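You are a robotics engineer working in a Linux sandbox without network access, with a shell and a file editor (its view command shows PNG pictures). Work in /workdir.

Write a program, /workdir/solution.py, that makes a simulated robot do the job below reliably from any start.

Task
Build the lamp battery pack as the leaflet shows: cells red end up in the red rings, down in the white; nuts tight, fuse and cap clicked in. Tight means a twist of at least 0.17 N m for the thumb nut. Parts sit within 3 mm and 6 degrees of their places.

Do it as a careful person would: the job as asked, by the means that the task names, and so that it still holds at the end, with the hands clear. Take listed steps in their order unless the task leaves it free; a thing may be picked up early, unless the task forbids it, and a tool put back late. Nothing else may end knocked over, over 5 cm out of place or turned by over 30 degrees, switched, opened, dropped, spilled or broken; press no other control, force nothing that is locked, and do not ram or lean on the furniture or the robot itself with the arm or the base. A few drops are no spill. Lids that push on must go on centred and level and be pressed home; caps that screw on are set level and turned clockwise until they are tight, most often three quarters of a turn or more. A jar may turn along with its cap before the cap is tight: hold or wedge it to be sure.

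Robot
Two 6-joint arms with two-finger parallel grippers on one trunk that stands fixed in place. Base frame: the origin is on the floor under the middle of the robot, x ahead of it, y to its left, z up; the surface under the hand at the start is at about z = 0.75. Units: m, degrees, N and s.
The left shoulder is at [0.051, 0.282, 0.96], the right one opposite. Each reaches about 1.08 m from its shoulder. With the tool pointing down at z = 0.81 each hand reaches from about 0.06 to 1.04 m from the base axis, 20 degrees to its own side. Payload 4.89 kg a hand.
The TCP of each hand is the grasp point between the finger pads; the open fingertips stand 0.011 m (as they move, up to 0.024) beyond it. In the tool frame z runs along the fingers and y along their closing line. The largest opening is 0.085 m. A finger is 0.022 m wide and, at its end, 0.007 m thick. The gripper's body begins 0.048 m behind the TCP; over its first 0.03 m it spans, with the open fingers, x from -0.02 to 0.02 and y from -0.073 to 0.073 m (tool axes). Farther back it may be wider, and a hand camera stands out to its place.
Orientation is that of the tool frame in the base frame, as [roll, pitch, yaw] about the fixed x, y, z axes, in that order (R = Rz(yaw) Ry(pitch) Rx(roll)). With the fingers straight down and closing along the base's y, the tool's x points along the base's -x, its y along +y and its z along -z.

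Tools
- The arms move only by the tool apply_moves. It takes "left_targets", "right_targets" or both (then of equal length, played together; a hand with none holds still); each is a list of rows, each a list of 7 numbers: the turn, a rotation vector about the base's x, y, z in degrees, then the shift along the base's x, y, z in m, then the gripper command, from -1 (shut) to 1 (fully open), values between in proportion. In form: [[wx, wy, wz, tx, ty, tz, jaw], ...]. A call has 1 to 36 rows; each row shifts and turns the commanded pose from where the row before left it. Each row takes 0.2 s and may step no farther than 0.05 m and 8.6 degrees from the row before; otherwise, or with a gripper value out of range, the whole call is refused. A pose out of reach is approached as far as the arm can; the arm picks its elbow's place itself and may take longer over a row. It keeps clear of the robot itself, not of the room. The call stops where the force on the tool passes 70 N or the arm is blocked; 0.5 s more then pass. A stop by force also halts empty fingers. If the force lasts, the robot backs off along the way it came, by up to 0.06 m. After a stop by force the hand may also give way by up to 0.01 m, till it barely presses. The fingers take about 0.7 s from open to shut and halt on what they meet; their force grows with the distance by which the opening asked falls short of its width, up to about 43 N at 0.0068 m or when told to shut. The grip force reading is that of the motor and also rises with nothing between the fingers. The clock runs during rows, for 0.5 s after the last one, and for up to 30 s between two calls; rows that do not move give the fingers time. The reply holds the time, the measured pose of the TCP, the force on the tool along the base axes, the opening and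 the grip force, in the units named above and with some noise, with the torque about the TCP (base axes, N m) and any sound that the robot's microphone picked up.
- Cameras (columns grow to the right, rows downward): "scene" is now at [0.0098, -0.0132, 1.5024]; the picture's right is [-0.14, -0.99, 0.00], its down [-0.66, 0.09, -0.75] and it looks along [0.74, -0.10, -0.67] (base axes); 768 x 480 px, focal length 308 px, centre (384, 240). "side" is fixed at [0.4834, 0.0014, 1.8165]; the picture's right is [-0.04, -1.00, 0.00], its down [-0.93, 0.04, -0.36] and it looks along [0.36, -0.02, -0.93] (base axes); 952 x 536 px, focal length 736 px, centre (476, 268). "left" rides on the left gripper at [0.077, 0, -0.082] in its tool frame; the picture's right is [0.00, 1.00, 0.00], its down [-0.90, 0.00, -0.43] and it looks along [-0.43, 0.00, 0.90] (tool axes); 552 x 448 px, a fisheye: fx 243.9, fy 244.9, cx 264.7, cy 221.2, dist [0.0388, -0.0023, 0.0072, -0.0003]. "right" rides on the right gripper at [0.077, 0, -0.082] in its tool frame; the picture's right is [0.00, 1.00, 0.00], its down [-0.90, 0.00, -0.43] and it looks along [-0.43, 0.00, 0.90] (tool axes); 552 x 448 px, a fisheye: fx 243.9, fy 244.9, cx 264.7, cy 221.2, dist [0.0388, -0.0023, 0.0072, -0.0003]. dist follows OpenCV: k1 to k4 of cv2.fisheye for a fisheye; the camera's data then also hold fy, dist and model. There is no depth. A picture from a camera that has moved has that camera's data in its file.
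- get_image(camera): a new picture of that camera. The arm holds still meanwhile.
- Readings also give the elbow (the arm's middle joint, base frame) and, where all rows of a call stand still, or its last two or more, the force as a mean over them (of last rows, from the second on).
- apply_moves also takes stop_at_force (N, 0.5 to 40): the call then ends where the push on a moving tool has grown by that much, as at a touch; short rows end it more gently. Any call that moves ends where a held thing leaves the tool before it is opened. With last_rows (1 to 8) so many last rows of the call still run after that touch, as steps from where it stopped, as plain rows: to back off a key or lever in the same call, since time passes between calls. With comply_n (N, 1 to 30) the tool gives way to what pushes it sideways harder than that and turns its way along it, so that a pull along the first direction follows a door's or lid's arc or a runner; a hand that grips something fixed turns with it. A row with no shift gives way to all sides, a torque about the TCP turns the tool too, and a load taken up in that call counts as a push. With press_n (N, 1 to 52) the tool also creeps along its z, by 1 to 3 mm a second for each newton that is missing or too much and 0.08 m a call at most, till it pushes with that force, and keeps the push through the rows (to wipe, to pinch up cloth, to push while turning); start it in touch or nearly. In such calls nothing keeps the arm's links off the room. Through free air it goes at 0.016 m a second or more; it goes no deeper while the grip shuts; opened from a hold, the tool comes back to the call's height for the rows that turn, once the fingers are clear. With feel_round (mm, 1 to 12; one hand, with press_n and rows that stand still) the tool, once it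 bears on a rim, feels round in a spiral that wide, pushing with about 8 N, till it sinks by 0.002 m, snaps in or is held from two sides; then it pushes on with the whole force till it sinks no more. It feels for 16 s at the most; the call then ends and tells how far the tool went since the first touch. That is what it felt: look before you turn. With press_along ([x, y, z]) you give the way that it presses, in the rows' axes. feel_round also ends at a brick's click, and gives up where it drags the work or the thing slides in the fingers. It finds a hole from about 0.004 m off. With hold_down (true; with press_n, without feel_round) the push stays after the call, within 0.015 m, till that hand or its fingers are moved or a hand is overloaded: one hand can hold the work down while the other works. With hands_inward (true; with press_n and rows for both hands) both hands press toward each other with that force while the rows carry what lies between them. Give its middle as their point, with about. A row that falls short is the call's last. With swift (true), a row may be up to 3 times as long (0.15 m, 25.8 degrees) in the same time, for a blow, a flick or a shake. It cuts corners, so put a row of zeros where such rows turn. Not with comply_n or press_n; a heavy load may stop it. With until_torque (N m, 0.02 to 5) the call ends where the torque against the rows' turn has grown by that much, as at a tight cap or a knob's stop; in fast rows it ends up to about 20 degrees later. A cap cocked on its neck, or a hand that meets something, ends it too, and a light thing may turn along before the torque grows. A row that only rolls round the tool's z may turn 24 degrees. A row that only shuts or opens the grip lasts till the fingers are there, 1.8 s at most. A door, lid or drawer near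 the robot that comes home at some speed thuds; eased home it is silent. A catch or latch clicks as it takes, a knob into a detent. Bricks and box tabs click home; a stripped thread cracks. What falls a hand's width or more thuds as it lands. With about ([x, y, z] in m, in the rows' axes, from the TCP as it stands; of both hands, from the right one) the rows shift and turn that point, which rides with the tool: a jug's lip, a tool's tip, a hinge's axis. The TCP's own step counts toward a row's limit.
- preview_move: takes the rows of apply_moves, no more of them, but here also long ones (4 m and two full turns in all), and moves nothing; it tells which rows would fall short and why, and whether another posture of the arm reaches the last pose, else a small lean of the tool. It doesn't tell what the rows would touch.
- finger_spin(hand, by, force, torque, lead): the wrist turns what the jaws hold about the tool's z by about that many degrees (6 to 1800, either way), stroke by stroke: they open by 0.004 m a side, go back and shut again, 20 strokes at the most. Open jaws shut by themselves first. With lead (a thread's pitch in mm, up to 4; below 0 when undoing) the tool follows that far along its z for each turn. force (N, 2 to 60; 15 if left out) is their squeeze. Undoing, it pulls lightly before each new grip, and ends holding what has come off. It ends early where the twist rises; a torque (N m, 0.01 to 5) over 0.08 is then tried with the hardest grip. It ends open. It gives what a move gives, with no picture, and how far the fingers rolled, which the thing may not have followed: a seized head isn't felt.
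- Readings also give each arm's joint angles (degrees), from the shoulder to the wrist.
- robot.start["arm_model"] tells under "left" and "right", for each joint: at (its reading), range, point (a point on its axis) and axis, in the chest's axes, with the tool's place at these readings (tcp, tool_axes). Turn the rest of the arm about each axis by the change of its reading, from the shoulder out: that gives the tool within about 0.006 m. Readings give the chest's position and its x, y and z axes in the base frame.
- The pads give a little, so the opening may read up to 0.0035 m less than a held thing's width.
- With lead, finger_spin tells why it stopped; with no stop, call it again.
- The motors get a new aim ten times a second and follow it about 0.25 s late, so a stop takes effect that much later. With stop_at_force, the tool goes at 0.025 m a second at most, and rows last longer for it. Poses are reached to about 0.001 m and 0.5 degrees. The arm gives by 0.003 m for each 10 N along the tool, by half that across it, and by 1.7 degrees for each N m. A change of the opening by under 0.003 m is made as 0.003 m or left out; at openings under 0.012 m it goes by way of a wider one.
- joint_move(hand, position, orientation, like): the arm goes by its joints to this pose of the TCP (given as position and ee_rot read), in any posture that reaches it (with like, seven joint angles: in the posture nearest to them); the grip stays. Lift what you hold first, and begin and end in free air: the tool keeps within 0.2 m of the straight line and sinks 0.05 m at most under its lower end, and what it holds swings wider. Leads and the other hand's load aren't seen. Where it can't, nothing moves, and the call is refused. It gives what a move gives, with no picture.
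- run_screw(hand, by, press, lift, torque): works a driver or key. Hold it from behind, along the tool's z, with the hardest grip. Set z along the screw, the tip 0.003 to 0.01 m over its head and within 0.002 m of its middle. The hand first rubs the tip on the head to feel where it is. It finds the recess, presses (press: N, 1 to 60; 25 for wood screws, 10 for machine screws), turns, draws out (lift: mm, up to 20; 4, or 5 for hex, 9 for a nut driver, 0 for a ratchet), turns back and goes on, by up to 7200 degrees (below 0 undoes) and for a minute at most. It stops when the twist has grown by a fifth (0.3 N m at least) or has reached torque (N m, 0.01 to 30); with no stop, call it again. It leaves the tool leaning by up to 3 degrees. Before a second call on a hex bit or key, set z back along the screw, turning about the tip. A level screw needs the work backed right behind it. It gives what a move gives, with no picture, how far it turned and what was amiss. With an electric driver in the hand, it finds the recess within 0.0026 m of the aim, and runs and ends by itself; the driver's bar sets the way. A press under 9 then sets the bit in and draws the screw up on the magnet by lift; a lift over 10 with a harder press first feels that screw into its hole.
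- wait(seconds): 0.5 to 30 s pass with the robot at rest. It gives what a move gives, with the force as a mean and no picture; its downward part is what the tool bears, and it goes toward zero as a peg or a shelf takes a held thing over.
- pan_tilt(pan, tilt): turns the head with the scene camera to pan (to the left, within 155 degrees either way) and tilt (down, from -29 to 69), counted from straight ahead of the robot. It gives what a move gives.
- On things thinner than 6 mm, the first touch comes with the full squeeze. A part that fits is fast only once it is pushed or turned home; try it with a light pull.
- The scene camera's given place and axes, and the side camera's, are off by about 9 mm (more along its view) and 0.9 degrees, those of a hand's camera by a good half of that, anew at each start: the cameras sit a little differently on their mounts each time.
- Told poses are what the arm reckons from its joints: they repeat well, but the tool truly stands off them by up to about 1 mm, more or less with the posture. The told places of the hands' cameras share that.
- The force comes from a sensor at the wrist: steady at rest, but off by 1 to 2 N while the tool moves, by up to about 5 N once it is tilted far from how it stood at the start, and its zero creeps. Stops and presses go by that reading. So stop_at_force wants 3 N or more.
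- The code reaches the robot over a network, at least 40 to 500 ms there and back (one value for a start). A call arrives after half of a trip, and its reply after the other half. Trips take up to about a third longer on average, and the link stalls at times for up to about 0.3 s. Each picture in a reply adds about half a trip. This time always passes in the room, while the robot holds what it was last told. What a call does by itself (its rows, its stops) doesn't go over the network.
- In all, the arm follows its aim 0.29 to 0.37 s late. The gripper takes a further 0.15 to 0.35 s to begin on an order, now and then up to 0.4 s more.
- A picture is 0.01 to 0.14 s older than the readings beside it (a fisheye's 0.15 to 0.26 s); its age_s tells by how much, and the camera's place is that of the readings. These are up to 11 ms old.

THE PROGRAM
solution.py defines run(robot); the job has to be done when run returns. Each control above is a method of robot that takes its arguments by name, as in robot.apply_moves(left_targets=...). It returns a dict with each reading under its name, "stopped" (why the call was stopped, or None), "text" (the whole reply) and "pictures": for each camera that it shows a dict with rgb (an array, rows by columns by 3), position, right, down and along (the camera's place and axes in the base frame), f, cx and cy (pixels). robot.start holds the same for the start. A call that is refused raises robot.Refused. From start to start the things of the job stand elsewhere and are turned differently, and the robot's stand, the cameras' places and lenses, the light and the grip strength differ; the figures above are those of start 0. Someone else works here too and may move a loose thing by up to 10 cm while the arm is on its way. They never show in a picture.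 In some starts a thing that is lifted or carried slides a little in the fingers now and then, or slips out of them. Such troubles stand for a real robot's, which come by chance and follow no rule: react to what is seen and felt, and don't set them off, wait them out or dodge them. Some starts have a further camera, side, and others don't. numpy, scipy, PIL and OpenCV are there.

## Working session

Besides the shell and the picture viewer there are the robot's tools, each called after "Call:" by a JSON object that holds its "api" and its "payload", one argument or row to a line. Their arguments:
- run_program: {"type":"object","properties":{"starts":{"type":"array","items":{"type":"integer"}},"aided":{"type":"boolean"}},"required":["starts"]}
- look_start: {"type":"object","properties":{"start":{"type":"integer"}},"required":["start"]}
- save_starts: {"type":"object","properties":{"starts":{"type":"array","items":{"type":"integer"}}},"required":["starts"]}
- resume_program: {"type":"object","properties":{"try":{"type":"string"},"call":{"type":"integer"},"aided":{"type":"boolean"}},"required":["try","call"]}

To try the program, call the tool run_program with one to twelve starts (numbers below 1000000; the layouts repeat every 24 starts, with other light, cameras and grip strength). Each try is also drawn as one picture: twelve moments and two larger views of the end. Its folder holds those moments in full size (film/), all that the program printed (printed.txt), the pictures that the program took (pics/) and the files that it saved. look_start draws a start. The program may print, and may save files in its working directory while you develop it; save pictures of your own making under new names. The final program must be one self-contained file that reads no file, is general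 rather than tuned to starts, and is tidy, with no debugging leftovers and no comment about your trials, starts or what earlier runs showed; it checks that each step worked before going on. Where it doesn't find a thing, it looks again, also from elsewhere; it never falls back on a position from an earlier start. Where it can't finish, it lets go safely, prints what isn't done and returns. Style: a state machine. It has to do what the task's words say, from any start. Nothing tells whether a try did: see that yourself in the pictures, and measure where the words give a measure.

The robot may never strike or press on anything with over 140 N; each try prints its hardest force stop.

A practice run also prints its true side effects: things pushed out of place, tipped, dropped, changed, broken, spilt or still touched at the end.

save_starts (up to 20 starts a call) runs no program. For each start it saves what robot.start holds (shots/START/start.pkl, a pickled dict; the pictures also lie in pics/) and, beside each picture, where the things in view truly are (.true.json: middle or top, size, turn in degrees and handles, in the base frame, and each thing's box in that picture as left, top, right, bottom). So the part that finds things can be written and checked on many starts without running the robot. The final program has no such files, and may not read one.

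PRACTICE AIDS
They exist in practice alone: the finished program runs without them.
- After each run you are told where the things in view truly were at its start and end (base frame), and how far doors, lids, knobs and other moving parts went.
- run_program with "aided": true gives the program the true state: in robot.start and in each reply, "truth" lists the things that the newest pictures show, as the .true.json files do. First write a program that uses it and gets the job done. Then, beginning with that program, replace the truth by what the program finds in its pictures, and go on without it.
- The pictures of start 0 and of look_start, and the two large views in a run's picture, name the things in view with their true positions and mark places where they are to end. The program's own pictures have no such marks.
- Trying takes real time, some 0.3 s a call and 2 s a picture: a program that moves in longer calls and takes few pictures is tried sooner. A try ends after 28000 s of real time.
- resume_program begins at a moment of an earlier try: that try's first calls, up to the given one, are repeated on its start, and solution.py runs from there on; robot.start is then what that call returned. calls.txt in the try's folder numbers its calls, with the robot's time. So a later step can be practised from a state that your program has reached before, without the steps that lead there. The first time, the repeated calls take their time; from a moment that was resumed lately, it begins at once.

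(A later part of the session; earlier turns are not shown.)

```bash
cd /workdir; ls; wc -l src/*.py; ls runs | tail -20; cat dev/resume.txt; cat build.sh
```

```text
__pycache__
bak
build.sh
dev
pics
runs
shots
solution.py
src
start0
truth.py
  198 src/10_geometry.py
  161 src/20_kit.py
   95 src/30_arm.py
  125 src/40_camera.py
  194 src/45_vision.py
  175 src/47_find.py
  222 src/50_hand.py
  262 src/60_plan.py
  548 src/70_job.py
 1980 total
017_start8
018_start24
018_start31
018_start33
018_start35
018_start38
018_start40
018_start41
018_start42
018_start43
018_start44
018_start45
018_start46
019_start8
020_start8
021_start8
022_start8
023_start8
024_start8
025_start24
/workdir/runs/018_start31/s0585.pkl
#!/bin/bash
cd /workdir; cat src/*.py > dev/lib.py; cat src/*.py "$@" > solution.py; python3 -m py_compile solution.py && wc -l solution.py
```

```bash
cd /workdir; cat src/70_job.py
```

```text
# --------------------------------------------------------------------------- the job

# Viewpoints for the left hand, mirrored for the right: x, y of the point looked at; yaw, tilt, distance.
FIRST_LOOKS = [(0.68, 0.1), (0.74, -0.05), (0.62, 0.25)]
HOLDER_TOUR = [(0, 0, 0, 0, 0.16), (0, 0, 50, 0, 0.12), (0, 0, 110, 0, 0.12), (0, 0, 90, -30, 0.14),
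               (0, 0, -45, 25, 0.14), (0, 0, -80, 0, 0.12), (0, 0, -150, 0, 0.12)]
TABLE_TOUR = [(-0.17, 0.1, -40, 0, 0.2), (-0.17, 0.34, 30, 0, 0.2), (0, 0.4, 80, 5, 0.2), (0.04, 0.36, -70, 0, 0.2),
              (0.17, 0.3, 10, 30, 0.2), (0.06, 0.22, 0, 10, 0.2), (0.2, 0.12, -20, 35, 0.2)]
UNKNOWN_THINGS = box((-434, 170), 1220, (TABLE_LEVEL / MM, TALLEST / MM))
ANY_LEAFLET = box(20, 1220, (0, 302)).moved(pose((0.185, 0, TABLE_LEVEL), turn(EY, 30)))
# Spots at which a hole is tried, in millimetres: along the pads and across them.
PECKS = [(0, 0), (1, 0), (-1, 0), (0, 0.8), (0, -0.8), (2, 0), (-2, 0), (0, 0), (1.2, 1), (-1.2, -1), (1.2, -1), (-1.2, 1)]
BESIDE_THE_SLOT = (3.5, 0)   # where the fuse first feels for the level of the rim
SNAP_HEIGHT, SNAP_SINK = 5.3 * MM, 1.35 * MM   # a snapping part is in its hole this near home, or this far below the rim
NUT_TORQUE, NUT_PITCH = 0.3, 1.0
MOST_SETBACKS, MOST_ROUNDS, MOST_SEARCHES = 10, 30, 3   # for each part


class Job:
    """The state machine. Each state is a method that returns the next state."""

    def __init__(self, robot):
        self.link = Link(robot)
        self.hands = [Hand(self.link, side) for side in SIDES]
        self.uncalibrated = list(self.hands)
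        self.steps = leaflet_steps()
        self.seats = [seat for step in self.steps for seat in step]
        self.holder = Part(HOLDER, pose())
        self.backdrop = [ANY_LEAFLET]
        self.loose, self.views = [], []
        self.hand = self.hands[0]   # the hand at work
        self.transfer = None
        self.seat = None            # the seat that is worked on; None on the way to a resting place
        self.last_seen = None       # where a missing part was last known to be
        self.inspected = False
        self.setbacks = self.rounds = self.searches = self.progress = 0

    def run(self):
        state = self.calibrate
        while state:
            try:
                state = state()
            except Setback as setback:
                print(f"Setback in {state.__name__}: {setback}")
                self.setbacks += 1
                state = self.recover if self.setbacks <= MOST_SETBACKS else self.finish

    # ---- what is known

    @property
    def pack(self):
        return [self.holder] + [seat.part for seat in self.seats if seat.part]

    @property
    def missing(self):
        known = [part.kind for part in self.loose + self.pack]
        return [kind for kind in KINDS for _ in range(kind.count - known.count(kind))]

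    @property
    def least_met(self):
        """The share of a part's outline that one picture has to show. Glare may spoil a picture, so it falls with each try."""
        return 0.25 * ramp(self.rounds, 9, 2)

    def obstacles(self, *but):
        parts = [part for part in self.pack + self.loose if part not in but]
        return FIXTURES + self.backdrop + [solid for part in parts for solid in part.solids()]

    def planner(self, *ignored):
        trouble = self.setbacks + self.rounds // 5
        return Planner(self.hands, lambda part: self.obstacles(part, *ignored), min(1.5, 0.5 * trouble), trouble)

    def in_seat(self, seat, height=0.0):
        """A part as it would stand in a seat, or some way above it."""
        return Part(seat.kind, shifted(self.holder.T @ seat.home, height * EZ), sided=True)

    def in_place(self, seat, views):
        """How much of a fitted part's outline the pictures show where it belongs."""
        leeway = 0 if seat.fast else seat.engaged / 2
        seen = Part(seat.kind, seat.part.T)
        met = fit(seen, views, self.obstacles(seat.part), (1, 1, 1 + leeway / MM), 1.5, (3, 2))
        return met if mismatch(seen.T, seat.part.T)[0] < 3 * MM + leeway else 0.0

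    def assign(self, seat, part, fast):
        """Books a loose part as being in a seat."""
        self.loose = [other for other in self.loose if other is not part]
        seat.part, seat.fast = part, fast
        part.T = self.in_seat(seat, 0 if fast else seat.engaged / 2).nearest(part.T)

    def goal_pose(self, height):
        """The tool's pose that holds the load at some height above its seat or its resting place."""
        goal = self.transfer.goal
        goal = self.in_seat(self.seat, height).nearest(goal) if self.seat else shifted(goal, height * EZ)
        return goal @ inverse(self.hand.grip)

    @property
    def height(self):
        """How far the load is above its seat or its resting place."""
        return self.hand.T[2, 3] - self.goal_pose(0)[2, 3]

    def lose(self, part):
        self.loose = [other for other in self.loose if other is not part]
        for seat in self.seats:
            seat.part = None if seat.part is part else seat.part
        self.last_seen = part.position

    def cross_check(self, views):
        """Strikes out the loose parts that these pictures show to be gone."""
        for part in self.loose:
            others = self.obstacles(part)
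            near = [v for v in views if np.linalg.norm(v.eye - part.position) < 0.3 and v.sees(part.skin(), others).mean() > 0.5]
            if len(near) > 1 and max(evidence(part, [view], others)[1] for view in near) < 0.15:
                self.lose(part)

    def locate_pack(self, view):
        """Measures the pack, which has some play in its rails, by the cover or by the holder, if one is in full sight."""
        anchor = [self.holder, *(part for part in self.pack + [self.hand.load] if part and part.kind.wide)][-1]
        if anchor.kind is not PLATE and anchor is not self.hand.load:
            seen = Part(anchor.kind, inverse(self.holder.T) @ anchor.T)
            fit(seen, [view], self.obstacles(anchor), (1.2, 1.2, 0.4), (0.05, 0.05, 0.8), (4, 2))
            change = seen.T @ inverse(anchor.T)
            for part in self.pack:
                part.T = change @ part.T

    def locate_load(self, view):
        """Measures how the held part lies in the fingers."""
        hand, part = self.hand, self.hand.load
        expected = Part(part.kind, hand.T @ hand.settled)
        part.T = track(expected, view, self.obstacles(part), hand.T[:3, 1])
        hand.grip = inverse(hand.T) @ part.T
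        if mismatch(part.T, expected.T)[0] > 1.5 * MM:
            hand.settled = hand.grip

    # ---- moves that several states share

    def park(self, hand):
        T = inverse(hand.jig) @ pose((0.4, 0.5 * hand.sign, 1.08), tool_rotation(0))
        if mismatch(hand.T, T)[0] > 0.03:
            hand.travel(T, self.obstacles())

    def take_turn(self, hand):
        """Makes a hand the one at work, and takes the other out of its way."""
        self.hand = hand
        for other in self.hands:
            if other is not hand:
                self.park(other)

    def tour(self, hand, stops):
        """Pictures from some viewpoints, of which those out of reach are left out."""
        self.take_turn(hand)
        views = []
        for x, y, yaw, tilt, distance in stops:
            point = np.array([x, y * hand.sign, BOARD_LEVEL if x or y else 0])
            T = hand.viewpoint(point, yaw * hand.sign, tilt, distance, self.obstacles() + [UNKNOWN_THINGS])
            if T is not None:
                if hand.T[2, 3] < 0.11:
                    hand.travel(shifted(hand.T, (0.13 - hand.T[2, 3]) * (EZ + 0.3 * hand.homeward(hand.T[:3, 3]))), self.obstacles())
                hand.travel(T, self.obstacles() + [UNKNOWN_THINGS], FULL_OPENING)
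                views.append(hand.look())
        return views

    def align(self, height):
        """Measures the load and the pack in one picture, and brings the load over its seat."""
        hand, seat = self.hand, self.seat
        view = hand.look()
        self.locate_load(view)
        self.locate_pack(view)
        if hand.room(self.goal_pose(seat.engaged - MM), hand.opening, self.obstacles(hand.load)) < -2 * MM:
            raise Setback(f"the {seat.kind.name} can't be fitted as it now lies in the fingers")
        hand.home_in(self.goal_pose(height))

    def feel(self, spread):
        """Lowers a wide part over the studs, feeling round where they meet it; tells whether it is home."""
        hand, before = self.hand, np.inf
        hand.lower(self.goal_pose(-3 * MM), 1.5 * MM)
        while self.seat.engaged <= self.height < before - 2 * MM:
            before = self.height
            hand.push_down(10, feel_round=round(2 * spread))
            hand.check_load()
        return self.height < self.seat.engaged

    def peck(self, spread):
        """Lowers a small part at one spot after another until it goes into its hole; tells whether it is in."""
        hand, seat, rim = self.hand, self.seat, None
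        snaps = seat.kind in SNAPPING
        for along, across in [BESIDE_THE_SLOT] * (seat.kind is FUSE) + PECKS:
            offset = turn(EZ, heading(hand.T[:3, 1])) @ (across, along, 0) * spread * MM
            if rim is not None:
                hand.go([shifted(hand.T, 3 * MM * EZ), shifted(self.goal_pose(self.height + 3 * MM), offset)])
            deep = shifted(self.goal_pose(seat.short - 3 * MM), offset)
            hand.lower(deep, 1.5 * MM)
            rim = max(rim or 0, self.height)
            if snaps and self.height < max(SNAP_HEIGHT, rim - SNAP_SINK):
                hand.press_home()
                hand.check_load()
                return self.link.clicked or self.height < seat.engaged / 2
            if not snaps and self.height < seat.engaged:
                if self.height > seat.short + 3 * MM:   # it rubs on its way in
                    hand.lower(deep, 1.5 * MM)
                return True
        return False

    def come_above(self, tool_sets, width):
        """Brings a hand above one of the tool poses, from the earliest set that a hand can reach, and returns that pose."""
        for tools, hand in itertools.product(tool_sets, sorted(self.hands, key=lambda hand: hand is not self.hand)):
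            k = stance(hand, tools, width, self.obstacles(self.seat.part), 0.03)[1]
            if k is not None:
                self.take_turn(hand)
                hand.travel(shifted(tools[k], 0.03 * EZ), self.obstacles(), opening_for(width))
                before = self.in_seat(self.seat).position
                self.locate_pack(hand.look())
                return shifted(tools[k], self.in_seat(self.seat).position - before)
        raise Setback(f"no hand reaches the {self.seat.kind.name}")

    # ---- the states

    def calibrate(self):
        """Finds the holder with a hand's camera, calibrates the camera on it and looks over that side of the table."""
        hand = self.uncalibrated[0]
        self.take_turn(hand)
        for x, y in FIRST_LOOKS:
            T = inverse(hand.jig) @ pose((x, y * hand.sign, 0.98), tool_rotation(0, 10))
            hand.travel(T, self.obstacles() + [UNKNOWN_THINGS], FULL_OPENING)
            views = [hand.look()]
            if find_holder(views[0]):
                break
        else:
            raise Setback("the holder is not in sight")
        for stops in (HOLDER_TOUR, TABLE_TOUR):
            views += self.tour(hand, [(x, y, yaw + 12 * self.setbacks, *rest) for x, y, yaw, *rest in stops])
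            if not calibrate(hand, views):
                raise Setback(f"the {hand.side} camera's pictures of the holder disagree")
        self.views += views
        self.uncalibrated.remove(hand)
        return self.calibrate if self.uncalibrated else self.survey

    def survey(self):
        """Finds the leaflet and all the loose parts in pictures of the whole table."""
        views, self.views, self.loose = self.views, [], []
        if self.backdrop[0] is ANY_LEAFLET and (leaflet := find_leaflet(views, FIXTURES + self.holder.solids())):
            self.backdrop = leaflet.solids()
        self.loose = discover(self.missing, views, self.obstacles())
        return self.choose

    def search(self):
        """Looks for missing parts: first about the place where one was last seen, then everywhere."""
        if self.last_seen is None:
            self.searches += 1
            shift, self.views = 0.04 * (self.searches - 2), []
            for hand in self.hands:
                stops = [(x + shift, y + shift, yaw + 20 * self.searches, *rest) for x, y, yaw, *rest in TABLE_TOUR]
                self.views += self.tour(hand, HOLDER_TOUR[::3] + stops)
            return self.survey
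        spot, self.last_seen = self.last_seen, None
        hand = min(self.hands, key=lambda hand: np.linalg.norm(hand.shoulder - spot))
        outward = heading(-hand.homeward(spot)) * hand.sign + 15 * (self.rounds % 3 - 1)
        tilt = 30 * ramp(spot[0], -0.05, 0.2)
        views = self.tour(hand, [(spot[0], spot[1] * hand.sign + 1e-6, outward + yaw, tilt + more, 0.19)
                                 for yaw, more in ((-100, -tilt), (-45, 10), (0, 0), (45, 10), (100, -tilt))])
        self.cross_check(views)
        self.last_seen = None
        region = np.clip([spot - (0.16, 0.16, 1), spot + (0.16, 0.16, 1)], *WHOLE_TABLE)
        self.loose += discover(self.missing, views, self.obstacles(), region)
        return self.choose

    def choose(self):
        """Decides what comes next in the leaflet's first unfinished step."""
        done = sum(seat.done for seat in self.seats)
        if done > self.progress:
            self.progress, self.setbacks, self.rounds = done, 0, 0
        self.rounds += 1
        seats = next(filter(None, ([seat for seat in step if not seat.done] for step in self.steps)), None)
        if seats is None or self.rounds > MOST_ROUNDS:
            return self.finish
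        if not self.missing:
            self.searches = 0
        elif self.searches < MOST_SEARCHES:
            return self.search
        kind = seats[0].kind
        if kind is PLATE and not self.inspected:
            return self.inspect
        parts = sorted((part for part in self.loose if part.kind is kind), key=lambda part: np.linalg.norm(part.position))
        for self.seat in seats:
            if self.seat.part:
                return self.tighten if kind is NUT else self.press
            for part in parts:   # one that was in doubt may have been found in its seat after all
                home = self.in_seat(self.seat).T
                distance, angle = mismatch(part.nearest(home), home)
                if distance < min(self.seat.engaged, 8 * MM) and angle < 12:
                    self.assign(self.seat, part, kind not in (*SNAPPING, NUT))
                    return self.choose
        if not parts:
            print(f"No {kind.name} was found.")
            return self.finish
        parts = [part for part in parts if (np.abs(part.position[:2]) < HOLDER.main.half[:2]).all()] or parts
        homes = [self.in_seat(seat, seat.short) for seat in seats]
        self.transfer = self.plan(parts, Site([T for home in homes for T in home.equivalents()], seats[0].rim, seats[0].rise - seats[0].short))
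        self.seat = next((seat for seat, home in zip(seats, homes) if mismatch(home.T, self.transfer.goal)[0] < MM), None)
        self.transfer.part.T = self.transfer.start
        return self.approach

    def plan(self, parts, goal):
        """A transfer that brings one of the parts to the goal, or nearer to it, or clears the way for that."""
        planner = self.planner()
        for upset in range(3):   # the parts that need the least turning over come first
            batch = [part for part in parts if round(1 - part.axis @ goal.poses[0][:3, 2]) == upset]
            for way, part in itertools.product((planner.direct, planner.roundabout), batch):
                if transfer := way(part, goal):
                    return transfer
        for part in parts:
            if part.kind is CIRCUIT and part.lean < 3 and abs(part.axis[2]) < 0.5:   # too flat for a pinch
                on_table = part.position[2] < BOARD_LEVEL - 3 * MM
                if transfer := planner.over_the_edge(part, goal) if on_table else planner.off_the_board(part):
                    return transfer

            def nearness(other):
                return clearance(np.array([part.position, goal.poses[0][:3, 3]]), other.solids(), 1) - other.kind.radius

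            for other in sorted((other for other in self.loose if other is not part), key=nearness)[:3]:
                without = self.planner(other)
                if (without.direct(part, goal) or without.roundabout(part, goal)) and (transfer := planner.aside(other)):
                    return transfer
            if transfer := planner.into_the_open(part):
                return transfer
        self.lose(parts[0])   # it may lie otherwise than it seemed to
        raise Setback(f"no way to fit a {parts[0].kind.name}")

    def approach(self):
        """Measures the part from two sides, ending right above it."""
        transfer = self.transfer
        hand, part, solids = transfer.hand, transfer.part, self.obstacles()
        self.take_turn(hand)
        hover = shifted(part.T @ transfer.hold, HOVER * EZ)
        rolled = (shifted(hover, up * EZ) @ pose(rotation=turn(EZ, sign * roll))
                  for roll in (85, 60, 40) for up in (0.01, 0.03) for sign in (1, -1))
        views = []
        for T in [*itertools.islice((T for T in rolled if hand.room(T, transfer.opening, solids) > 0.012), 1), hover]:
            hand.travel(T, solids, transfer.opening)
            views.append(hand.look())
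        self.cross_check(views)
        others = self.obstacles(part)
        if refit(part, views, others, 3) < 1.6 * self.least_met or fit(Part(part.kind, part.T), views[-1:], others, 1, 1) < self.least_met:
            self.lose(part)
        distance, angle = mismatch(part.T, transfer.start)
        if self.missing and self.searches < MOST_SEARCHES or part not in self.loose or distance > 4 * MM or angle > 6:
            return self.choose   # things are not where they were
        self.views = views
        return self.slide if transfer.slides else self.grasp

    def slide(self):
        """Slides a part that can't be pinched where it lies to a better place, and has it looked for there."""
        transfer, hand, part = self.transfer, self.hand, self.transfer.part
        start, end = part.T @ transfer.hold, transfer.goal @ transfer.hold
        hand.home_in(shifted(start, HOVER * EZ))
        left = hand.lower(shifted(start, -6 * MM * EZ), 2 * MM, 3)
        if left < 9 * MM:
            if left > MM:   # the fingertips bear on something
                hand.follow(between(hand.T, shifted(end, (hand.T - end)[2, 3] * EZ), 2 * MM), press_n=4, press_along=DOWN)
            else:
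                hand.follow([start] + between(start, end), stop_at_force=8)
            part.T = transfer.goal
        hand.rise(0.04)
        self.lose(part)
        return self.choose

    def grasp(self):
        """Lowers the fingers round the part, looks once more, shuts them and lifts it clear."""
        transfer, hand, part = self.transfer, self.hand, self.transfer.part
        hand.home_in(shifted(part.T @ transfer.hold, HOVER * EZ))
        left = hand.lower(part.T @ transfer.hold)
        if left > 3 * MM:
            self.lose(part)
            raise Setback(f"the fingers met something on their way down to the {part.kind.name}")
        view = hand.look()
        if fit(Part(part.kind, part.T), [view], self.obstacles(part), 1, 1) < self.least_met:
            self.lose(part)
            raise Setback(f"the {part.kind.name} is not between the fingers")
        fit(part, self.views + [view], self.obstacles(part), 1, (0.3, 0.3, 1) if part.lean < 2 else 2, (3, 2))
        target = part.T @ transfer.hold
        hand.home_in(shifted(target, max(0, hand.T[2, 3] - target[2, 3]) * EZ) if left > MM else target)
        if np.ptp(part.skin()[:, 2]) < 8 * MM:   # a flat thing is taken with the fingertips on the ground
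            hand.lower(shifted(target, -2.5 * MM * EZ), MM, 3)

        hand.set_opening(0)
        if abs(hand.opening - transfer.width) > min(2 * MM + 0.04 * transfer.width, 0.7 * transfer.width):
            hand.set_opening(transfer.opening)
            self.lose(part)
            raise Setback(f"the fingers missed the {part.kind.name}")
        hand.load, hand.pinched = part, hand.opening
        hand.grip = hand.settled = squared(inverse(hand.T) @ part.T, transfer.hold)
        hand.rise(0.035)
        return self.carry

    def carry(self):
        """Takes the load to a place above its goal."""
        self.locate_load(self.hand.look())
        self.hand.travel(self.goal_pose(self.seat.rise if self.seat else 0.02), self.obstacles(self.hand.load))
        return self.insert if self.seat else self.set_down

    def set_down(self):
        """Lowers the load onto its resting place until the table bears it."""
        self.locate_load(self.hand.look())
        self.hand.home_in(self.goal_pose(10 * MM))
        self.hand.lower(self.goal_pose(-5 * MM), 1.2 * MM, 3.5)
        return self.release

    def insert(self):
        """Brings the load into its seat, and presses a snapping part home."""
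        hand, seat = self.hand, self.seat
        self.link.sounds = ""
        enter = self.feel if seat.kind.wide else self.peck
        for spread in (1, 1.5, 2):
            self.align(seat.rise)
            if hand.lower(self.goal_pose(seat.lead + 6 * MM)) < 2 * MM:
                self.align(seat.lead + 4 * MM)
                if enter(spread):
                    return self.release
            hand.rise(seat.rise - self.height)
        raise Setback(f"the {seat.kind.name} does not go into its seat")

    def release(self):
        """Opens the fingers and draws them off upwards."""
        hand, part, seat = self.hand, self.hand.load, self.seat
        hand.load = None
        hand.set_opening(self.transfer.opening)
        if seat:
            self.assign(seat, part, self.link.clicked if part.kind in SNAPPING else part.kind is not NUT)
            self.inspected = False
        else:
            part.T = shifted(part.T, (self.transfer.goal - part.T)[2, 3] * EZ)
        hand.rise(0.03)
        return self.verify if seat else self.choose

    def verify(self):
        """Checks in a picture that the part is in its seat."""
        view, seat = self.hand.look(), self.seat
        self.locate_pack(view)
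        doubtful = seat.kind in SNAPPING and not seat.fast
        return self.inspect if doubtful or self.in_place(seat, [view]) < 0.3 else self.choose

    def inspect(self):
        """Looks from three sides at the fitted parts that no later one hides."""
        views = self.tour(self.hand, HOLDER_TOUR[::3])
        self.locate_pack(views[0])
        self.inspected = True
        for seat in reversed([seat for seat in self.seats if seat.part]):
            if self.in_place(seat, views) < 0.4:
                self.lose(seat.part)
            if seat.kind.wide:
                break
        return self.choose

    def press(self):
        """Presses the fuse or the cap with shut fingertips until it clicks."""
        seat = self.seat
        top = self.in_seat(seat).position + seat.kind.skin[:, 2].max() * EZ
        T = self.come_above(([fingertips_at(top + aside * level(yaw), yaw, tilt, 0.0) for yaw in range(0, 360, 30)]
                             for tilt in (0, 8, 16) for aside in (0, -6 * MM, 6 * MM)), 0.0)
        hand, self.link.sounds = self.hand, ""
        hand.home_in(shifted(T, 0.015 * EZ))
        if hand.lower(shifted(T, -5 * MM * EZ), 2 * MM) > 1.5 * MM:
            hand.press_home()
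        self.assign(seat, seat.part, self.link.clicked or abs(hand.T[2, 3] - T[2, 3]) < 2 * MM)
        hand.rise(0.035)
        if not seat.fast:
            self.lose(seat.part)
            raise Setback(f"the {seat.kind.name} does not click in")
        return self.verify

    def tighten(self):
        """Spins a nut down its stud until it is tight. That may ease the other nut, which is then tried again."""
        seat, width = self.seat, 2 * NUT.main.half[0]
        tcp = self.in_seat(seat).position + (fingertip_reach(width) - 2 * MM) * EZ
        T = self.come_above([[pose(tcp, tool_rotation(yaw)) for yaw in range(0, 360, 30)]], width)
        hand, rolled = self.hand, 0.0
        hand.home_in(shifted(T, 0.025 * EZ))
        if hand.lower(T) < 3 * MM:
            for _ in range(6):
                reply = self.link.call("finger_spin", hand=hand.side, by=1800, torque=NUT_TORQUE, lead=NUT_PITCH)
                rolled += float(reply.get("fingers rolled", 400))
                hand.asked = opening_for(width)
                if reply["stopped"]:
                    self.assign(seat, seat.part, "torque asked for" in reply["stopped"])
                    break
                hand.home_in(shifted(hand.T, (T - hand.T)[2, 3] * EZ))
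            else:   # its thread takes only one way up, so it has to be turned over
                self.loose.append(Part(NUT, self.in_seat(seat).T @ pose(rotation=INVERTED), sided=True))
        hand.set_opening(opening_for(width))
        hand.rise(0.03)
        if not seat.fast:
            self.lose(seat.part)
            raise Setback("the thumb nut does not get tight")
        for other in self.seats:
            if other.kind is NUT and other is not seat and rolled > 360:
                other.fast = False
        return self.verify

    def recover(self):
        """Takes stock after a setback: a part that has fallen is looked for, one that is still held is put down."""
        hand = self.hand
        if self.uncalibrated:
            return self.calibrate
        if hand.load is not None:
            hand.follow([], rest=3)
            if not hand.emptied:
                return self.stow
            self.lose(hand.load)
            hand.load = None
        if hand.room(hand.T, hand.opening, self.obstacles()) < 5 * MM or hand.T[2, 3] < 0.04:
            hand.rise(0.04)
        return self.choose

    def stow(self):
        """Carries a load that can't be fitted as it is held to a resting place, or back to where it was taken."""
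        transfer, hand, part, planner = self.transfer, self.hand, self.hand.load, self.planner()
        hand.rise(0.03)
        transfer.goal, self.seat = transfer.start, None
        for rest in planner.resting_places(part):
            poses = [T for T in planner.widened(part, rest).poses if angle_between((T @ inverse(hand.grip))[:3, 2], -EZ) < STEEPEST_TILT]
            k = stance(hand, [shifted(T, 2 * MM * EZ) @ inverse(hand.grip) for T in poses], transfer.width, self.obstacles(part))[1]
            if k is not None:
                transfer.goal = poses[k]
                break
        return self.carry

    def finish(self):
        """Lets go of what is still held, takes the hands clear and reports."""
        for hand in sorted(self.hands, key=lambda hand: hand is not self.hand):
            try:
                if hand.load is not None:
                    hand.load = None
                    hand.lower(shifted(hand.T, (TABLE_LEVEL - hand.T[2, 3]) * EZ))
                    hand.set_opening(opening_for(hand.pinched))
                    hand.rise(0.05)
                self.park(hand)
            except Setback as setback:
                print(f"The {hand.side} hand stays where it is: {setback}")
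        undone = [seat.kind.name for seat in self.seats if not seat.done]
        print("Not done: " + ", ".join(undone) if undone else "The pack is complete.")


def squared(grip, hold):
    """A part's pose in the tool's frame once the shutting pads have centred and squared its handle."""
    grip = pose(grip[:3, 3], swing(grip[:3, :3] @ hold[:3, 1], EY) @ grip[:3, :3])
    return shifted(grip, -transform(grip, hold[:3, 3])[1] * EY)


def run(robot):
    Job(robot).run()
```

```bash
cd /workdir; cp -r src bak/src_025; ./build.sh dev/tail.py; cat dev/tail.py; cat src/50_hand.py
```

```text
2073 solution.py
# ---------------- development hooks (not part of the final program)
import os, pickle, time, traceback, re
_KN={k.name:k for k in KINDS+(HOLDER,)}
_TN={CELL:'battery cell',CIRCUIT:'circuit board',PLATE:'contact plate',COVER:'pack cover',FUSE:'plug fuse',NUT:'thumb nut',CAP:'socket cap',HOLDER:'cell holder'}
_MAXSB,_MAXT=14,3000
class _D: quiet=False; sb=0; t0=0; n=0; job=None; state=''; t=0; y0=None; truth=[]; log=None
np.set_printoptions(precision=1,suppress=True,linewidth=200)
def _w(*a): print(*a,file=_D.log,flush=True)
def _mid(p):
    k=p.kind.skin; return transform(p.T,(k.min(0)+k.max(0))/2)
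def _err(p):
    L=[t for t in _D.truth if t['name']==_TN[p.kind]]
    if not L or _D.y0 is None: return ''
    c=[np.array(t['centre'])-[0.84,_D.y0,0.788] for t in L]; k=int(np.argmin([np.linalg.norm(x-_mid(p)) for x in c]))
    return f"err {(_mid(p)-c[k])*1e3} truetilt {L[k]['tilt']} yaw {L[k]['yaw']}"
def _snap(J):
    return dict(hands=[(h.side,h.jig,h.mount,h.grey,h.asked,None if h.load is None else J.loose.index(h.load),h.grip) for h in J.hands],holder=J.holder.T,loose=[(p.kind.name,p.T) for p in J.loose],
      seats=[None if s.part is None else s.part.T for s in J.seats],fast=[s.fast for s in J.seats],backdrop=[(s.T,s.half,s.round,s.paint) for s in J.backdrop],state=_D.state,n=_D.n,y0=_D.y0,
      part=J.loose.index(J.transfer.part) if J.transfer and J.transfer.part in J.loose else None)
def _restore(J,S):
    J.holder.T=S['holder']; J.loose=[Part(_KN[n],T) for n,T in S['loose']]; J.backdrop=[Solid(*b) for b in S['backdrop']]; J.uncalibrated=[]
    for h,(_,jig,mount,grey,asked,load,grip) in zip(J.hands,S['hands']):
        h.jig,h.mount,h.grey,h.asked,h.grip=jig,mount,grey,asked,grip; h.load=None if load is None else J.loose[load]
    for s,T in zip(J.seats,S['seats']): s.part=None if T is None else Part(s.kind,T)
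    for s,f in zip(J.seats,S.get('fast',[])): s.fast=f
_call=Link.call
def _logged(self,control,**k):
    _D.n+=1
    try: r=_call(self,control,**k)
    except Setback as e: _w(_D.n,control,'REFUSED',e); raise
    if r.get('truth') is not None and control=='get_image': _D.truth=r['truth']
    if control=='get_image': _D.pic=r['pictures'][k['camera']]; return r
    _D.t=r.get('time_s',_D.t); side=k.get('hand') or [x for x in k if x.endswith('_targets')][0][:-8]; h=[h for h in _D.job.hands if h.side==side][0]
    opts={a.replace('stop_at_force','sf'):b for a,b in k.items() if not a.endswith('_targets') and a!='press_along'}
    if control=='finger_spin': _w('stopped:',r['stopped'],'keys',{a:b for a,b in r.items() if not re.match(r'(time_s|left_|right_|chest|head|elbow|truth|text|pictures)',a)},'torque',h.reading('torque'))
    extra=[re.sub(r'stopped in row (\d+) \(\w+ hand\): the force on the tool changed.*',r'TOUCH \1',l).replace(' tool went since the first touch','').replace('; the commanded pose is now the measured one','')[:150] for l in r['text'].split('\n') if not re.match(r"(time_s|left_|right_|chest|head|elbow|truth)",l) and l.strip() and "joints allow" not in l]
    _w(f"  {_D.n} t{_D.t:.0f} {side[0]} rows{len(k.get(side+'_targets',[]))}",opts or '',h.T[:3,3]*1e3,'F',np.array(h.reading('wrist_force')),f"w{h.opening*1e3:.1f}",(f"h{_D.job.height*1e3:.1f}" if _D.state=='insert' else ''),extra or '')
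    return r
Link.call=_logged
_look=Hand.look
def _looked(self):
    v=_look(self); pic=dict(_D.pic); pic['rgb']=cv2.imencode('.png',pic['rgb'])[1]
    pickle.dump(dict(pic=pic,told=v.tool,w=v.opening,cam=self.side,snap=_snap(_D.job),truth=_D.truth),open(f'v{_D.n:04d}.pkl','wb')); _w(f'  {_D.n} look'); return v
Hand.look=_looked
_fit=fit
def fit(part,*a,**k):
    T=part.T; m=_fit(part,*a,**k)
    if _D.state not in('survey','search','calibrate') and not _D.quiet: _w(f'      fit {part.kind.name} met {m:.2f}',part.position*1e3,'moved',(part.position-T[:3,3])*1e3,rotation_vector(part.T[:3,:3]@T[:3,:3].T),_err(part))
    return m
_track=track
def track(part,view,others,*a,**k):
    _D.quiet=True; T=_track(part,view,others,*a,**k); q=Part(part.kind,T); m=_fit(Part(part.kind,T),[view],others,0.01,0.01,(2,)); _D.quiet=False
    _w(f'      track {part.kind.name} met {m:.2f}',q.position*1e3,'moved',(q.position-part.position)*1e3,rotation_vector(T[:3,:3]@part.T[:3,:3].T),_err(q)); return T
def _wrap(name):
    f=getattr(Job,name)
    def g(self):
        _D.state=name; t=time.process_time()
        if name=='choose': pickle.dump(_snap(self),open(f's{_D.n:04d}.pkl','wb'))
        _w(f'== {name} at call {_D.n} t{_D.t:.0f}')
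        try: nxt=f(self)
        except Setback as e:
            _w('!! SETBACK',e); _D.sb+=1
            if _D.sb>_MAXSB: raise RuntimeError('dev: too many setbacks')
            raise
        if _D.t-_D.t0>_MAXT: raise RuntimeError('dev: too long')
        if name=='choose' and nxt.__name__=='approach':
            t=self.transfer; _w(f'   PLAN {t.part.kind.name} {t.hand.side}',t.start[:3,3]*1e3,'->',t.goal[:3,3]*1e3,'seat' if self.seat else 'DRAG' if t.slides else 'rest',f'cost {t.cost:.1f} tilts',[round(angle_between((T@t.hold)[:3,2],-EZ)) for T in (t.start,t.goal)],'camera',round(heading((t.goal@t.hold)[:3,0])),'hold',t.hold[:3,3]*1e3)
        if name in('survey','search'): _w('   missing',[k.name for k in self.missing])
        return nxt
    g.__name__=name; setattr(Job,name,g)
for _n in 'calibrate survey search choose approach grasp carry set_down insert release press tighten verify recover finish stow inspect slide'.split():
    if hasattr(Job,_n): _wrap(_n)
_DROP={}
_travel=Hand.travel
def _dropping(self,T,solids,opening=None):
    k=self.load.kind if self.load else None
    if _D.state=='carry' and _D.rng.random()<_DROP.get(k,0):
        _DROP[k]=0; way=self.route(self.T,T,self.opening,solids,transform(self.grip,k.skin)); n=int(len(way)*_D.rng.random()**2)
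        if n: self.go(way[:n])
        _w('EXP drop',k.name,self.load.position*1e3); self.set_opening(self.pinched+0.006); self.follow([],rest=3); self.set_opening(0); self.check_load()
    return _travel(self,T,solids,opening)
Hand.travel=_dropping
def run(robot):
    _D.rng=np.random.default_rng(int(sum(np.sum(p['rgb'],dtype=np.int64) for p in robot.start['pictures'].values())))
    _D.log=open('dev.log','w'); J=_D.job=Job(robot)
    P=[t for t in robot.start.get('truth',[]) if t['name']=='contact plate']
    if P: _D.y0=P[0]['centre'][1]+0.22
    if robot.start['time_s']>5:
        S=pickle.load(open(open('/workdir/dev/resume.txt').read().strip(),'rb')); _restore(J,S); _D.n=S['n']; _D.t=_D.t0=robot.start['time_s']; _D.y0=S['y0']; Job.calibrate=Job.choose
    if os.path.exists('/workdir/dev/exp.py'): exec(open('/workdir/dev/exp.py').read(),globals())
    try: J.run()
    except Exception: _w(traceback.format_exc()); print(traceback.format_exc()[-300:])
    _w('cpu',time.process_time())
# --------------------------------------------------------------------------- moving

FINGER_MARGIN, BODY_MARGIN, ARM_MARGIN = 0.4 * MM, 3 * MM, 70 * MM
ROW_SHIFT, ROW_TURN, ROWS_PER_CALL = 0.04, 8.0, 36
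PRESSES = (18, 32, 50)
DOWN = [0.0, 0.0, -1.0]


class Setback(Exception):
    """A step did not go as planned."""


class Link:
    """The robot and its newest readings."""

    def __init__(self, robot):
        self.robot = robot
        self.readings = robot.start
        self.sounds = ""

    def call(self, control, **arguments):
        try:
            reply = getattr(self.robot, control)(**arguments)
        except self.robot.Refused as refusal:
            raise Setback(f"{control} was refused: {refusal}") from None
        if "left_position" in reply:
            self.readings = reply
            self.sounds += "".join(line for line in reply["text"].splitlines() if line.startswith("heard"))
        return reply

    @property
    def clicked(self):
        return "snap" in self.sounds or "click" in self.sounds


def between(A, B, shift=ROW_SHIFT):
    """Poses along the straight way from A (left out) to B."""
    spin = rotation_vector(B[:3, :3] @ A[:3, :3].T)
    way, angle = B[:3, 3] - A[:3, 3], np.linalg.norm(spin)
    count = max(1, math.ceil(max(np.linalg.norm(way) / shift, angle / ROW_TURN)))
    return [pose(A[:3, 3] + way * t, turn(unit(spin), angle * t) @ A[:3, :3]) for t in np.arange(1, count + 1) / count]


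class Hand:
    """One arm with its gripper and camera. Poses are in the jig's frame."""

    def __init__(self, link, side):
        self.link, self.side, self.sign = link, side, SIDES[side]
        self.kinematics = Kinematics(side, link.readings["chest position"])
        self.jig = pose((0.8, 0, TABLE_HEIGHT - TABLE_LEVEL))   # the jig's frame, as this arm reckons it
        self.mount = pose()     # the camera's true frame in its told frame
        self.grey = np.full(3, 110.0)   # the camera's reading of a grey as light as the holder
        self.asked = min(self.opening, FULL_OPENING)
        self.load = None        # the part that is held
        self.grip = None        # its pose in the tool's frame, as last measured
        self.settled = None     # that pose when it was taken, or after its last slide
        self.pinched = 0.0      # the opening at which it was taken

    def reading(self, name):
        return self.link.readings[f"{self.side}_{name}"]

    @property
    def opening(self):
        return self.reading("gripper_width")

    @property
    def told(self):
        return pose(self.reading("position"), Rotation.from_euler("xyz", self.reading("ee_rot"), True).as_matrix())

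    @property
    def T(self):
        return inverse(self.jig) @ self.told

    @property
    def emptied(self):
        return self.opening < self.pinched - max(MM, 0.2 * self.pinched)

    @property
    def shoulder(self):
        return transform(inverse(self.jig), self.kinematics.base * self.kinematics.mirror)

    def joints(self, T):
        return self.kinematics.solve(self.jig @ T)

    def homeward(self, point):
        """The level direction from a point towards this arm's shoulder."""
        return unit((self.shoulder - point) * (1, 1, 0))

    def room(self, T, opening, solids, load=None):
        """How much room beyond the margins the arm has at a pose; below zero where it has none."""
        q = self.joints(T)
        if q is None:
            return -1.0
        fingers, body = gripper_points(round(opening / MM))
        spine = transform(inverse(self.jig), self.kinematics.forward(q)[1])
        tests = [(transform(T, fingers), FINGER_MARGIN), (transform(T, body), BODY_MARGIN), (spine, ARM_MARGIN)]
        if load is not None:
            tests.append((transform(T, load), 0))
        least = 1.0
        for points, margin in tests:
            least = min(least, clearance(points, solids, margin + 0.03) - margin)
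            if least < 0:
                break
        return least

    def follow(self, poses, rest=0, **options):
        """Goes through the poses, a row each, and rests for some rows; returns the last reply."""
        jaw = 2 * self.asked / FULL_OPENING - 1
        told = [self.told] + [self.jig @ T for T in poses]
        rows = [[*rotation_vector(B[:3, :3] @ A[:3, :3].T), *(B[:3, 3] - A[:3, 3]), jaw] for A, B in zip(told, told[1:])]
        rows = np.array(rows + [[0] * 6 + [jaw]] * rest, float).tolist()
        for first in range(0, len(rows), ROWS_PER_CALL):
            reply = self.link.call("apply_moves", **{f"{self.side}_targets": rows[first:first + ROWS_PER_CALL]}, **options)
            if reply["stopped"]:
                break
        return reply

    def go(self, poses):
        stopped = self.follow(poses, rest=1)["stopped"]
        self.check_load()
        if stopped:
            raise Setback(stopped)

    def set_opening(self, opening):
        self.asked = float(np.clip(opening, 0, FULL_OPENING))
        return self.follow([], rest=1)

    def slide(self, T, shift=0.015):
        """Goes straight to a pose through free air."""
        self.go(between(self.T, T, shift))

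    def home_in(self, T):
        """Goes to a pose nearby, unless the step is finer than the arm resolves."""
        distance, angle = mismatch(self.T, T)
        if distance > 0.6 * MM or angle > 0.4:
            self.slide(T)

    def rise(self, height):
        T = shifted(self.T, height * EZ)
        self.slide(T, 8 * MM)
        if self.T[2, 3] < T[2, 3] - 3 * MM:   # the first part of the way only eased a push
            self.slide(T, 8 * MM)

    def lower(self, T, step=4 * MM, force=5):
        """Goes straight towards a pose until it touches something; returns the height that is then left."""
        self.follow(between(self.T, T, step), stop_at_force=force)
        self.check_load()
        return self.T[2, 3] - T[2, 3]

    def push_down(self, force, **options):
        """Presses straight down; returns why the robot ended the push early, if it did."""
        return self.follow([], 6, press_n=force, press_along=DOWN, **options)["stopped"] or ""

    def press_home(self):
        """Presses ever harder until a click is heard, then eases off."""
        for force in PRESSES:
            if not self.link.clicked:
                self.push_down(force)
        self.push_down(2)

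    def check_load(self):
        """Keeps the held part's pose up to date, and objects if it has left the fingers."""
        if self.load is not None:
            self.load.T = self.T @ self.grip
            if self.emptied:
                raise Setback(f"the {self.load.kind.name} has left the {self.side} hand")

    def look(self):
        return View(self, self.link.call("get_image", camera=self.side)["pictures"][self.side])

    def sweep(self, A, B):
        """Poses from A (left out) to B along which all the joints turn evenly."""
        first, last = self.kinematics.joints(self.jig @ A), self.joints(B)
        if first is None or last is None:
            return None
        back, count = inverse(self.jig), math.ceil(np.abs(last - first).max() / ROW_TURN) + 1
        poses = [A]
        for t in np.arange(1, count + 1) / count:
            poses += between(poses[-1], back @ self.kinematics.forward(first + (last - first) * t)[0])
        return poses[1:]

    def route(self, A, B, opening, solids, load=None):
        """A free way between two poses: up, across and down, if possible above all loose parts. None if there is none."""
        heights = max(A[2, 3], B[2, 3]) + np.array([0, 0.02, 0.04, 0.06, 0.08, 0.1, 0.12, 0.14])
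        if np.linalg.norm((B - A)[:2, 3]) > 0.03:
            points = gripper_points(round(opening / MM))[0] if load is None else load
            safe = TALLEST - min((points @ T[2, :3]).min() for T in (A, B))
            heights = sorted(heights, key=lambda height: (height < safe, abs(height - safe)))
        for wanted, height, slant in itertools.product((10 * MM, 0), heights, (0, 0.5, 1.2)):
            ends = [shifted(T, (height - T[2, 3]) * (EZ + slant * self.homeward(T[:3, 3]))) for T in (A, B)]
            across = self.sweep(*ends)
            if across is None:
                continue
            up, down = between(A, ends[0], 0.02), between(ends[1], B, 0.02)
            spare = [min(wanted, self.room(T, opening, solids, load) - MM) for T in (A, B)]
            fine = [T for a, b in zip(ends[:1] + across, across) for T in between(a, b, 0.02)]
            if all(self.room(T, opening, solids, load) >= least
                   for leg, least in ((up, spare[0]), (down, spare[1]), (fine, min(spare))) for T in leg):
                return up + up[-1:] + across + across[-1:] + down
        return None

    def travel(self, T, solids, opening=None):
        """Goes to a pose by a free way, opening or shutting empty fingers as it goes."""
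        load = None if self.load is None else transform(self.grip, self.load.kind.skin)
        way = self.route(self.T, T, max(self.opening, opening or 0), solids, load)
        if way is None:
            raise Setback(f"no free way for the {self.side} hand")
        if opening is not None:
            self.asked = opening
        self.go(way + way[-1:])

    def viewpoint(self, point, yaw, tilt, distance, solids):
        """A pose from which the camera sees a point, drawn towards the shoulder as far as need be."""
        R = tool_rotation(yaw, tilt)
        for back in np.arange(0, 0.2, 0.02):
            T = pose(point - distance * R[:, 2] + back * self.homeward(point), R)
            if self.joints(shifted(T, (EZ - self.homeward(point)) * 0.008)) is not None \
                    and self.room(T, FULL_OPENING, solids) > 0.012:
                return T
        return None
```

Call:
{"api": "resume_program", "payload": {
  "try": "018_start31",
  "call": 585,
  "aided": true
}}

```text
start 31: the program ran to its end; ended at 2764 s after 423 calls; force stops 4, the hardest at 70 N; side effects: none; picture: runs/026_start31/film.png
truly, at the start (base frame, m): battery cell middle [0.953, 0.118, 0.794], turned -79.0 degrees; battery cell middle [0.915, 0.225, 0.798], turned -90.0 degrees; battery cell middle [0.972, 0.304, 0.794], turned 129.0 degrees; battery cell middle [0.915, 0.325, 0.798], turned -90.0 degrees; battery cell middle [0.81, 0.164, 0.794], turned 167.0 degrees; battery cell middle [0.855, 0.225, 0.798], turned -90.0 degrees; battery cell middle [0.895, 0.365, 0.794], turned -128.0 degrees; battery cell middle [0.855, 0.275, 0.798], turned -90.0 degrees; circuit board middle [0.75, 0.191, 0.794], turned -90.0 degrees; contact plate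 middle [0.75, -0.23, 0.779], turned -90.0 degrees; pack cover middle [0.972, -0.333, 0.81], turned -140.0 degrees; plug fuse middle [0.773, 0.263, 0.765], turned 16.0 degrees; thumb nut middle [0.614, -0.261, 0.756], turned -37.0 degrees; thumb nut middle [0.785, -0.389, 0.768], turned 119.0 degrees; socket cap middle [0.75, 0.35, 0.777], turned -90.0 degrees
truly, at the end (base frame, m): battery cell middle [0.82, -0.021, 0.8], turned -74.0 degrees; battery cell middle [0.819, -0.044, 0.8], turned -180.0 degrees; battery cell middle [0.862, -0.021, 0.8], turned 69.0 degrees; battery cell middle [0.861, -0.045, 0.8], turned 172.0 degrees; battery cell middle [0.82, 0.028, 0.8], turned -139.0 degrees; battery cell middle [0.82, 0.004, 0.8], turned 180.0 degrees; battery cell middle [0.862, 0.027, 0.8], turned -154.0 degrees; battery cell middle [0.862, 0.003, 0.8], turned 170.0 degrees; circuit board middle [0.841, 0.071, 0.796], turned -90.0 degrees; contact plate middle [0.841, -0.009, 0.84], turned -90.0 degrees; pack cover middle [0.841, -0.009, 0.822], turned -90.0 degrees; plug fuse middle [0.841, -0.089, 0.792], turned -90.0 degrees; thumb nut middle [0.841, 0.051, 0.86], turned -127.0 degrees; thumb nut middle [0.841, -0.069, 0.86], turned 122.0 degrees; socket cap middle [0.841, -0.009, 0.872], turned 114.0 degrees
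Setback in carry: the socket cap has left the left hand
Setback in grasp: the fingers missed the socket cap
Setback in grasp: the fingers missed the socket cap
Setback in carry: the socket cap has left the left hand
Setback in carry: the socket cap has left the right hand
Setback in press: the socket cap does not click in
Setback in press: the socket cap does not click in
Setback in press: the socket cap does not click in
Setback in press: the socket cap does not click in
The pack is complete.
```

```bash
cd /workdir; grep -n -E "PLAN|SETBACK|== (press|inspect|search)" runs/026_start31/dev.log | cut -c1-190 | tail -70
```

```text
2:   PLAN thumb nut left [-51.7 -41.5 -11.7] -> [ 1.2 60.7 77.9] seat cost 9.2 tilts [60, 60] camera -105 hold [14.7  0.  22.4]
67:   PLAN thumb nut right [ -54.7 -378.7  -20.5] -> [  1.6 -59.1  78.6] seat cost 2.1 tilts [0, 0] camera -165 hold [ 0.   0.  19.2]
149:   PLAN socket cap left [-90.4 360.   -7.2] -> [ 1.   0.9 86.8] seat cost 5.8 tilts [8, 8] camera 165 hold [ 4.6  0.  21.7]
170:!! SETBACK the socket cap has left the left hand
174:== search at call 678 t1917
187:   PLAN socket cap left [-45.4 358.3 -14.6] -> [ 1.   0.9 86.8] seat cost 5.5 tilts [0, 0] camera 165 hold [ 0.   0.  20.4]
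206:!! SETBACK the fingers missed the socket cap
211:== search at call 700 t1968
225:   PLAN socket cap left [-45.4 362.3 -15.1] -> [ 1.   0.9 86.8] seat cost 6.1 tilts [7, 7] camera -90 hold [-4.6  0.  21.7]
244:!! SETBACK the fingers missed the socket cap
249:== search at call 723 t2023
263:   PLAN socket cap left [-44.2 357.3 -14.3] -> [-240.   -30.5  -26.6] rest cost 10.0 tilts [23, 15] camera 60 hold [18.8  0.   7. ]
287:!! SETBACK the socket cap has left the left hand
291:== search at call 748 t2086
305:   PLAN socket cap right [-219.3  127.9  -25.7] -> [ 1.   0.9 86.8] seat cost 5.6 tilts [7, 8] camera 90 hold [-4.6  0.  21.7]
326:!! SETBACK the socket cap has left the right hand
330:== search at call 772 t2145
345:== search at call 784 t2179
393:   PLAN socket cap right [-376.2   57.2  -27.3] -> [ 1.   0.9 86.8] seat cost 5.0 tilts [0, 0] camera -165 hold [ 0.   0.  20.4]
437:== inspect at call 852 t2371
451:== press at call 859 t2396
462:!! SETBACK the socket cap does not click in
465:== search at call 868 t2417
479:== press at call 878 t2437
490:!! SETBACK the socket cap does not click in
493:== search at call 887 t2461
507:== press at call 897 t2482
518:!! SETBACK the socket cap does not click in
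521:== search at call 906 t2505
535:== press at call 916 t2525
546:!! SETBACK the socket cap does not click in
549:== search at call 925 t2550
562:   PLAN socket cap left [ 1.9  2.7 87.3] -> [-78.1   2.7  87.3] DRAG cost 0.0 tilts [20, 20] camera 180 hold [ 12.  -11.6 -22.9]
580:== search at call 945 t2615
595:   PLAN socket cap right [-74.5   4.8 -15.3] -> [ 1.1  1.4 86.4] seat cost 5.9 tilts [7, 8] camera -165 hold [ 7.6  0.  22.1]
644:== inspect at call 989 t2708
658:== press at call 996 t2733
```

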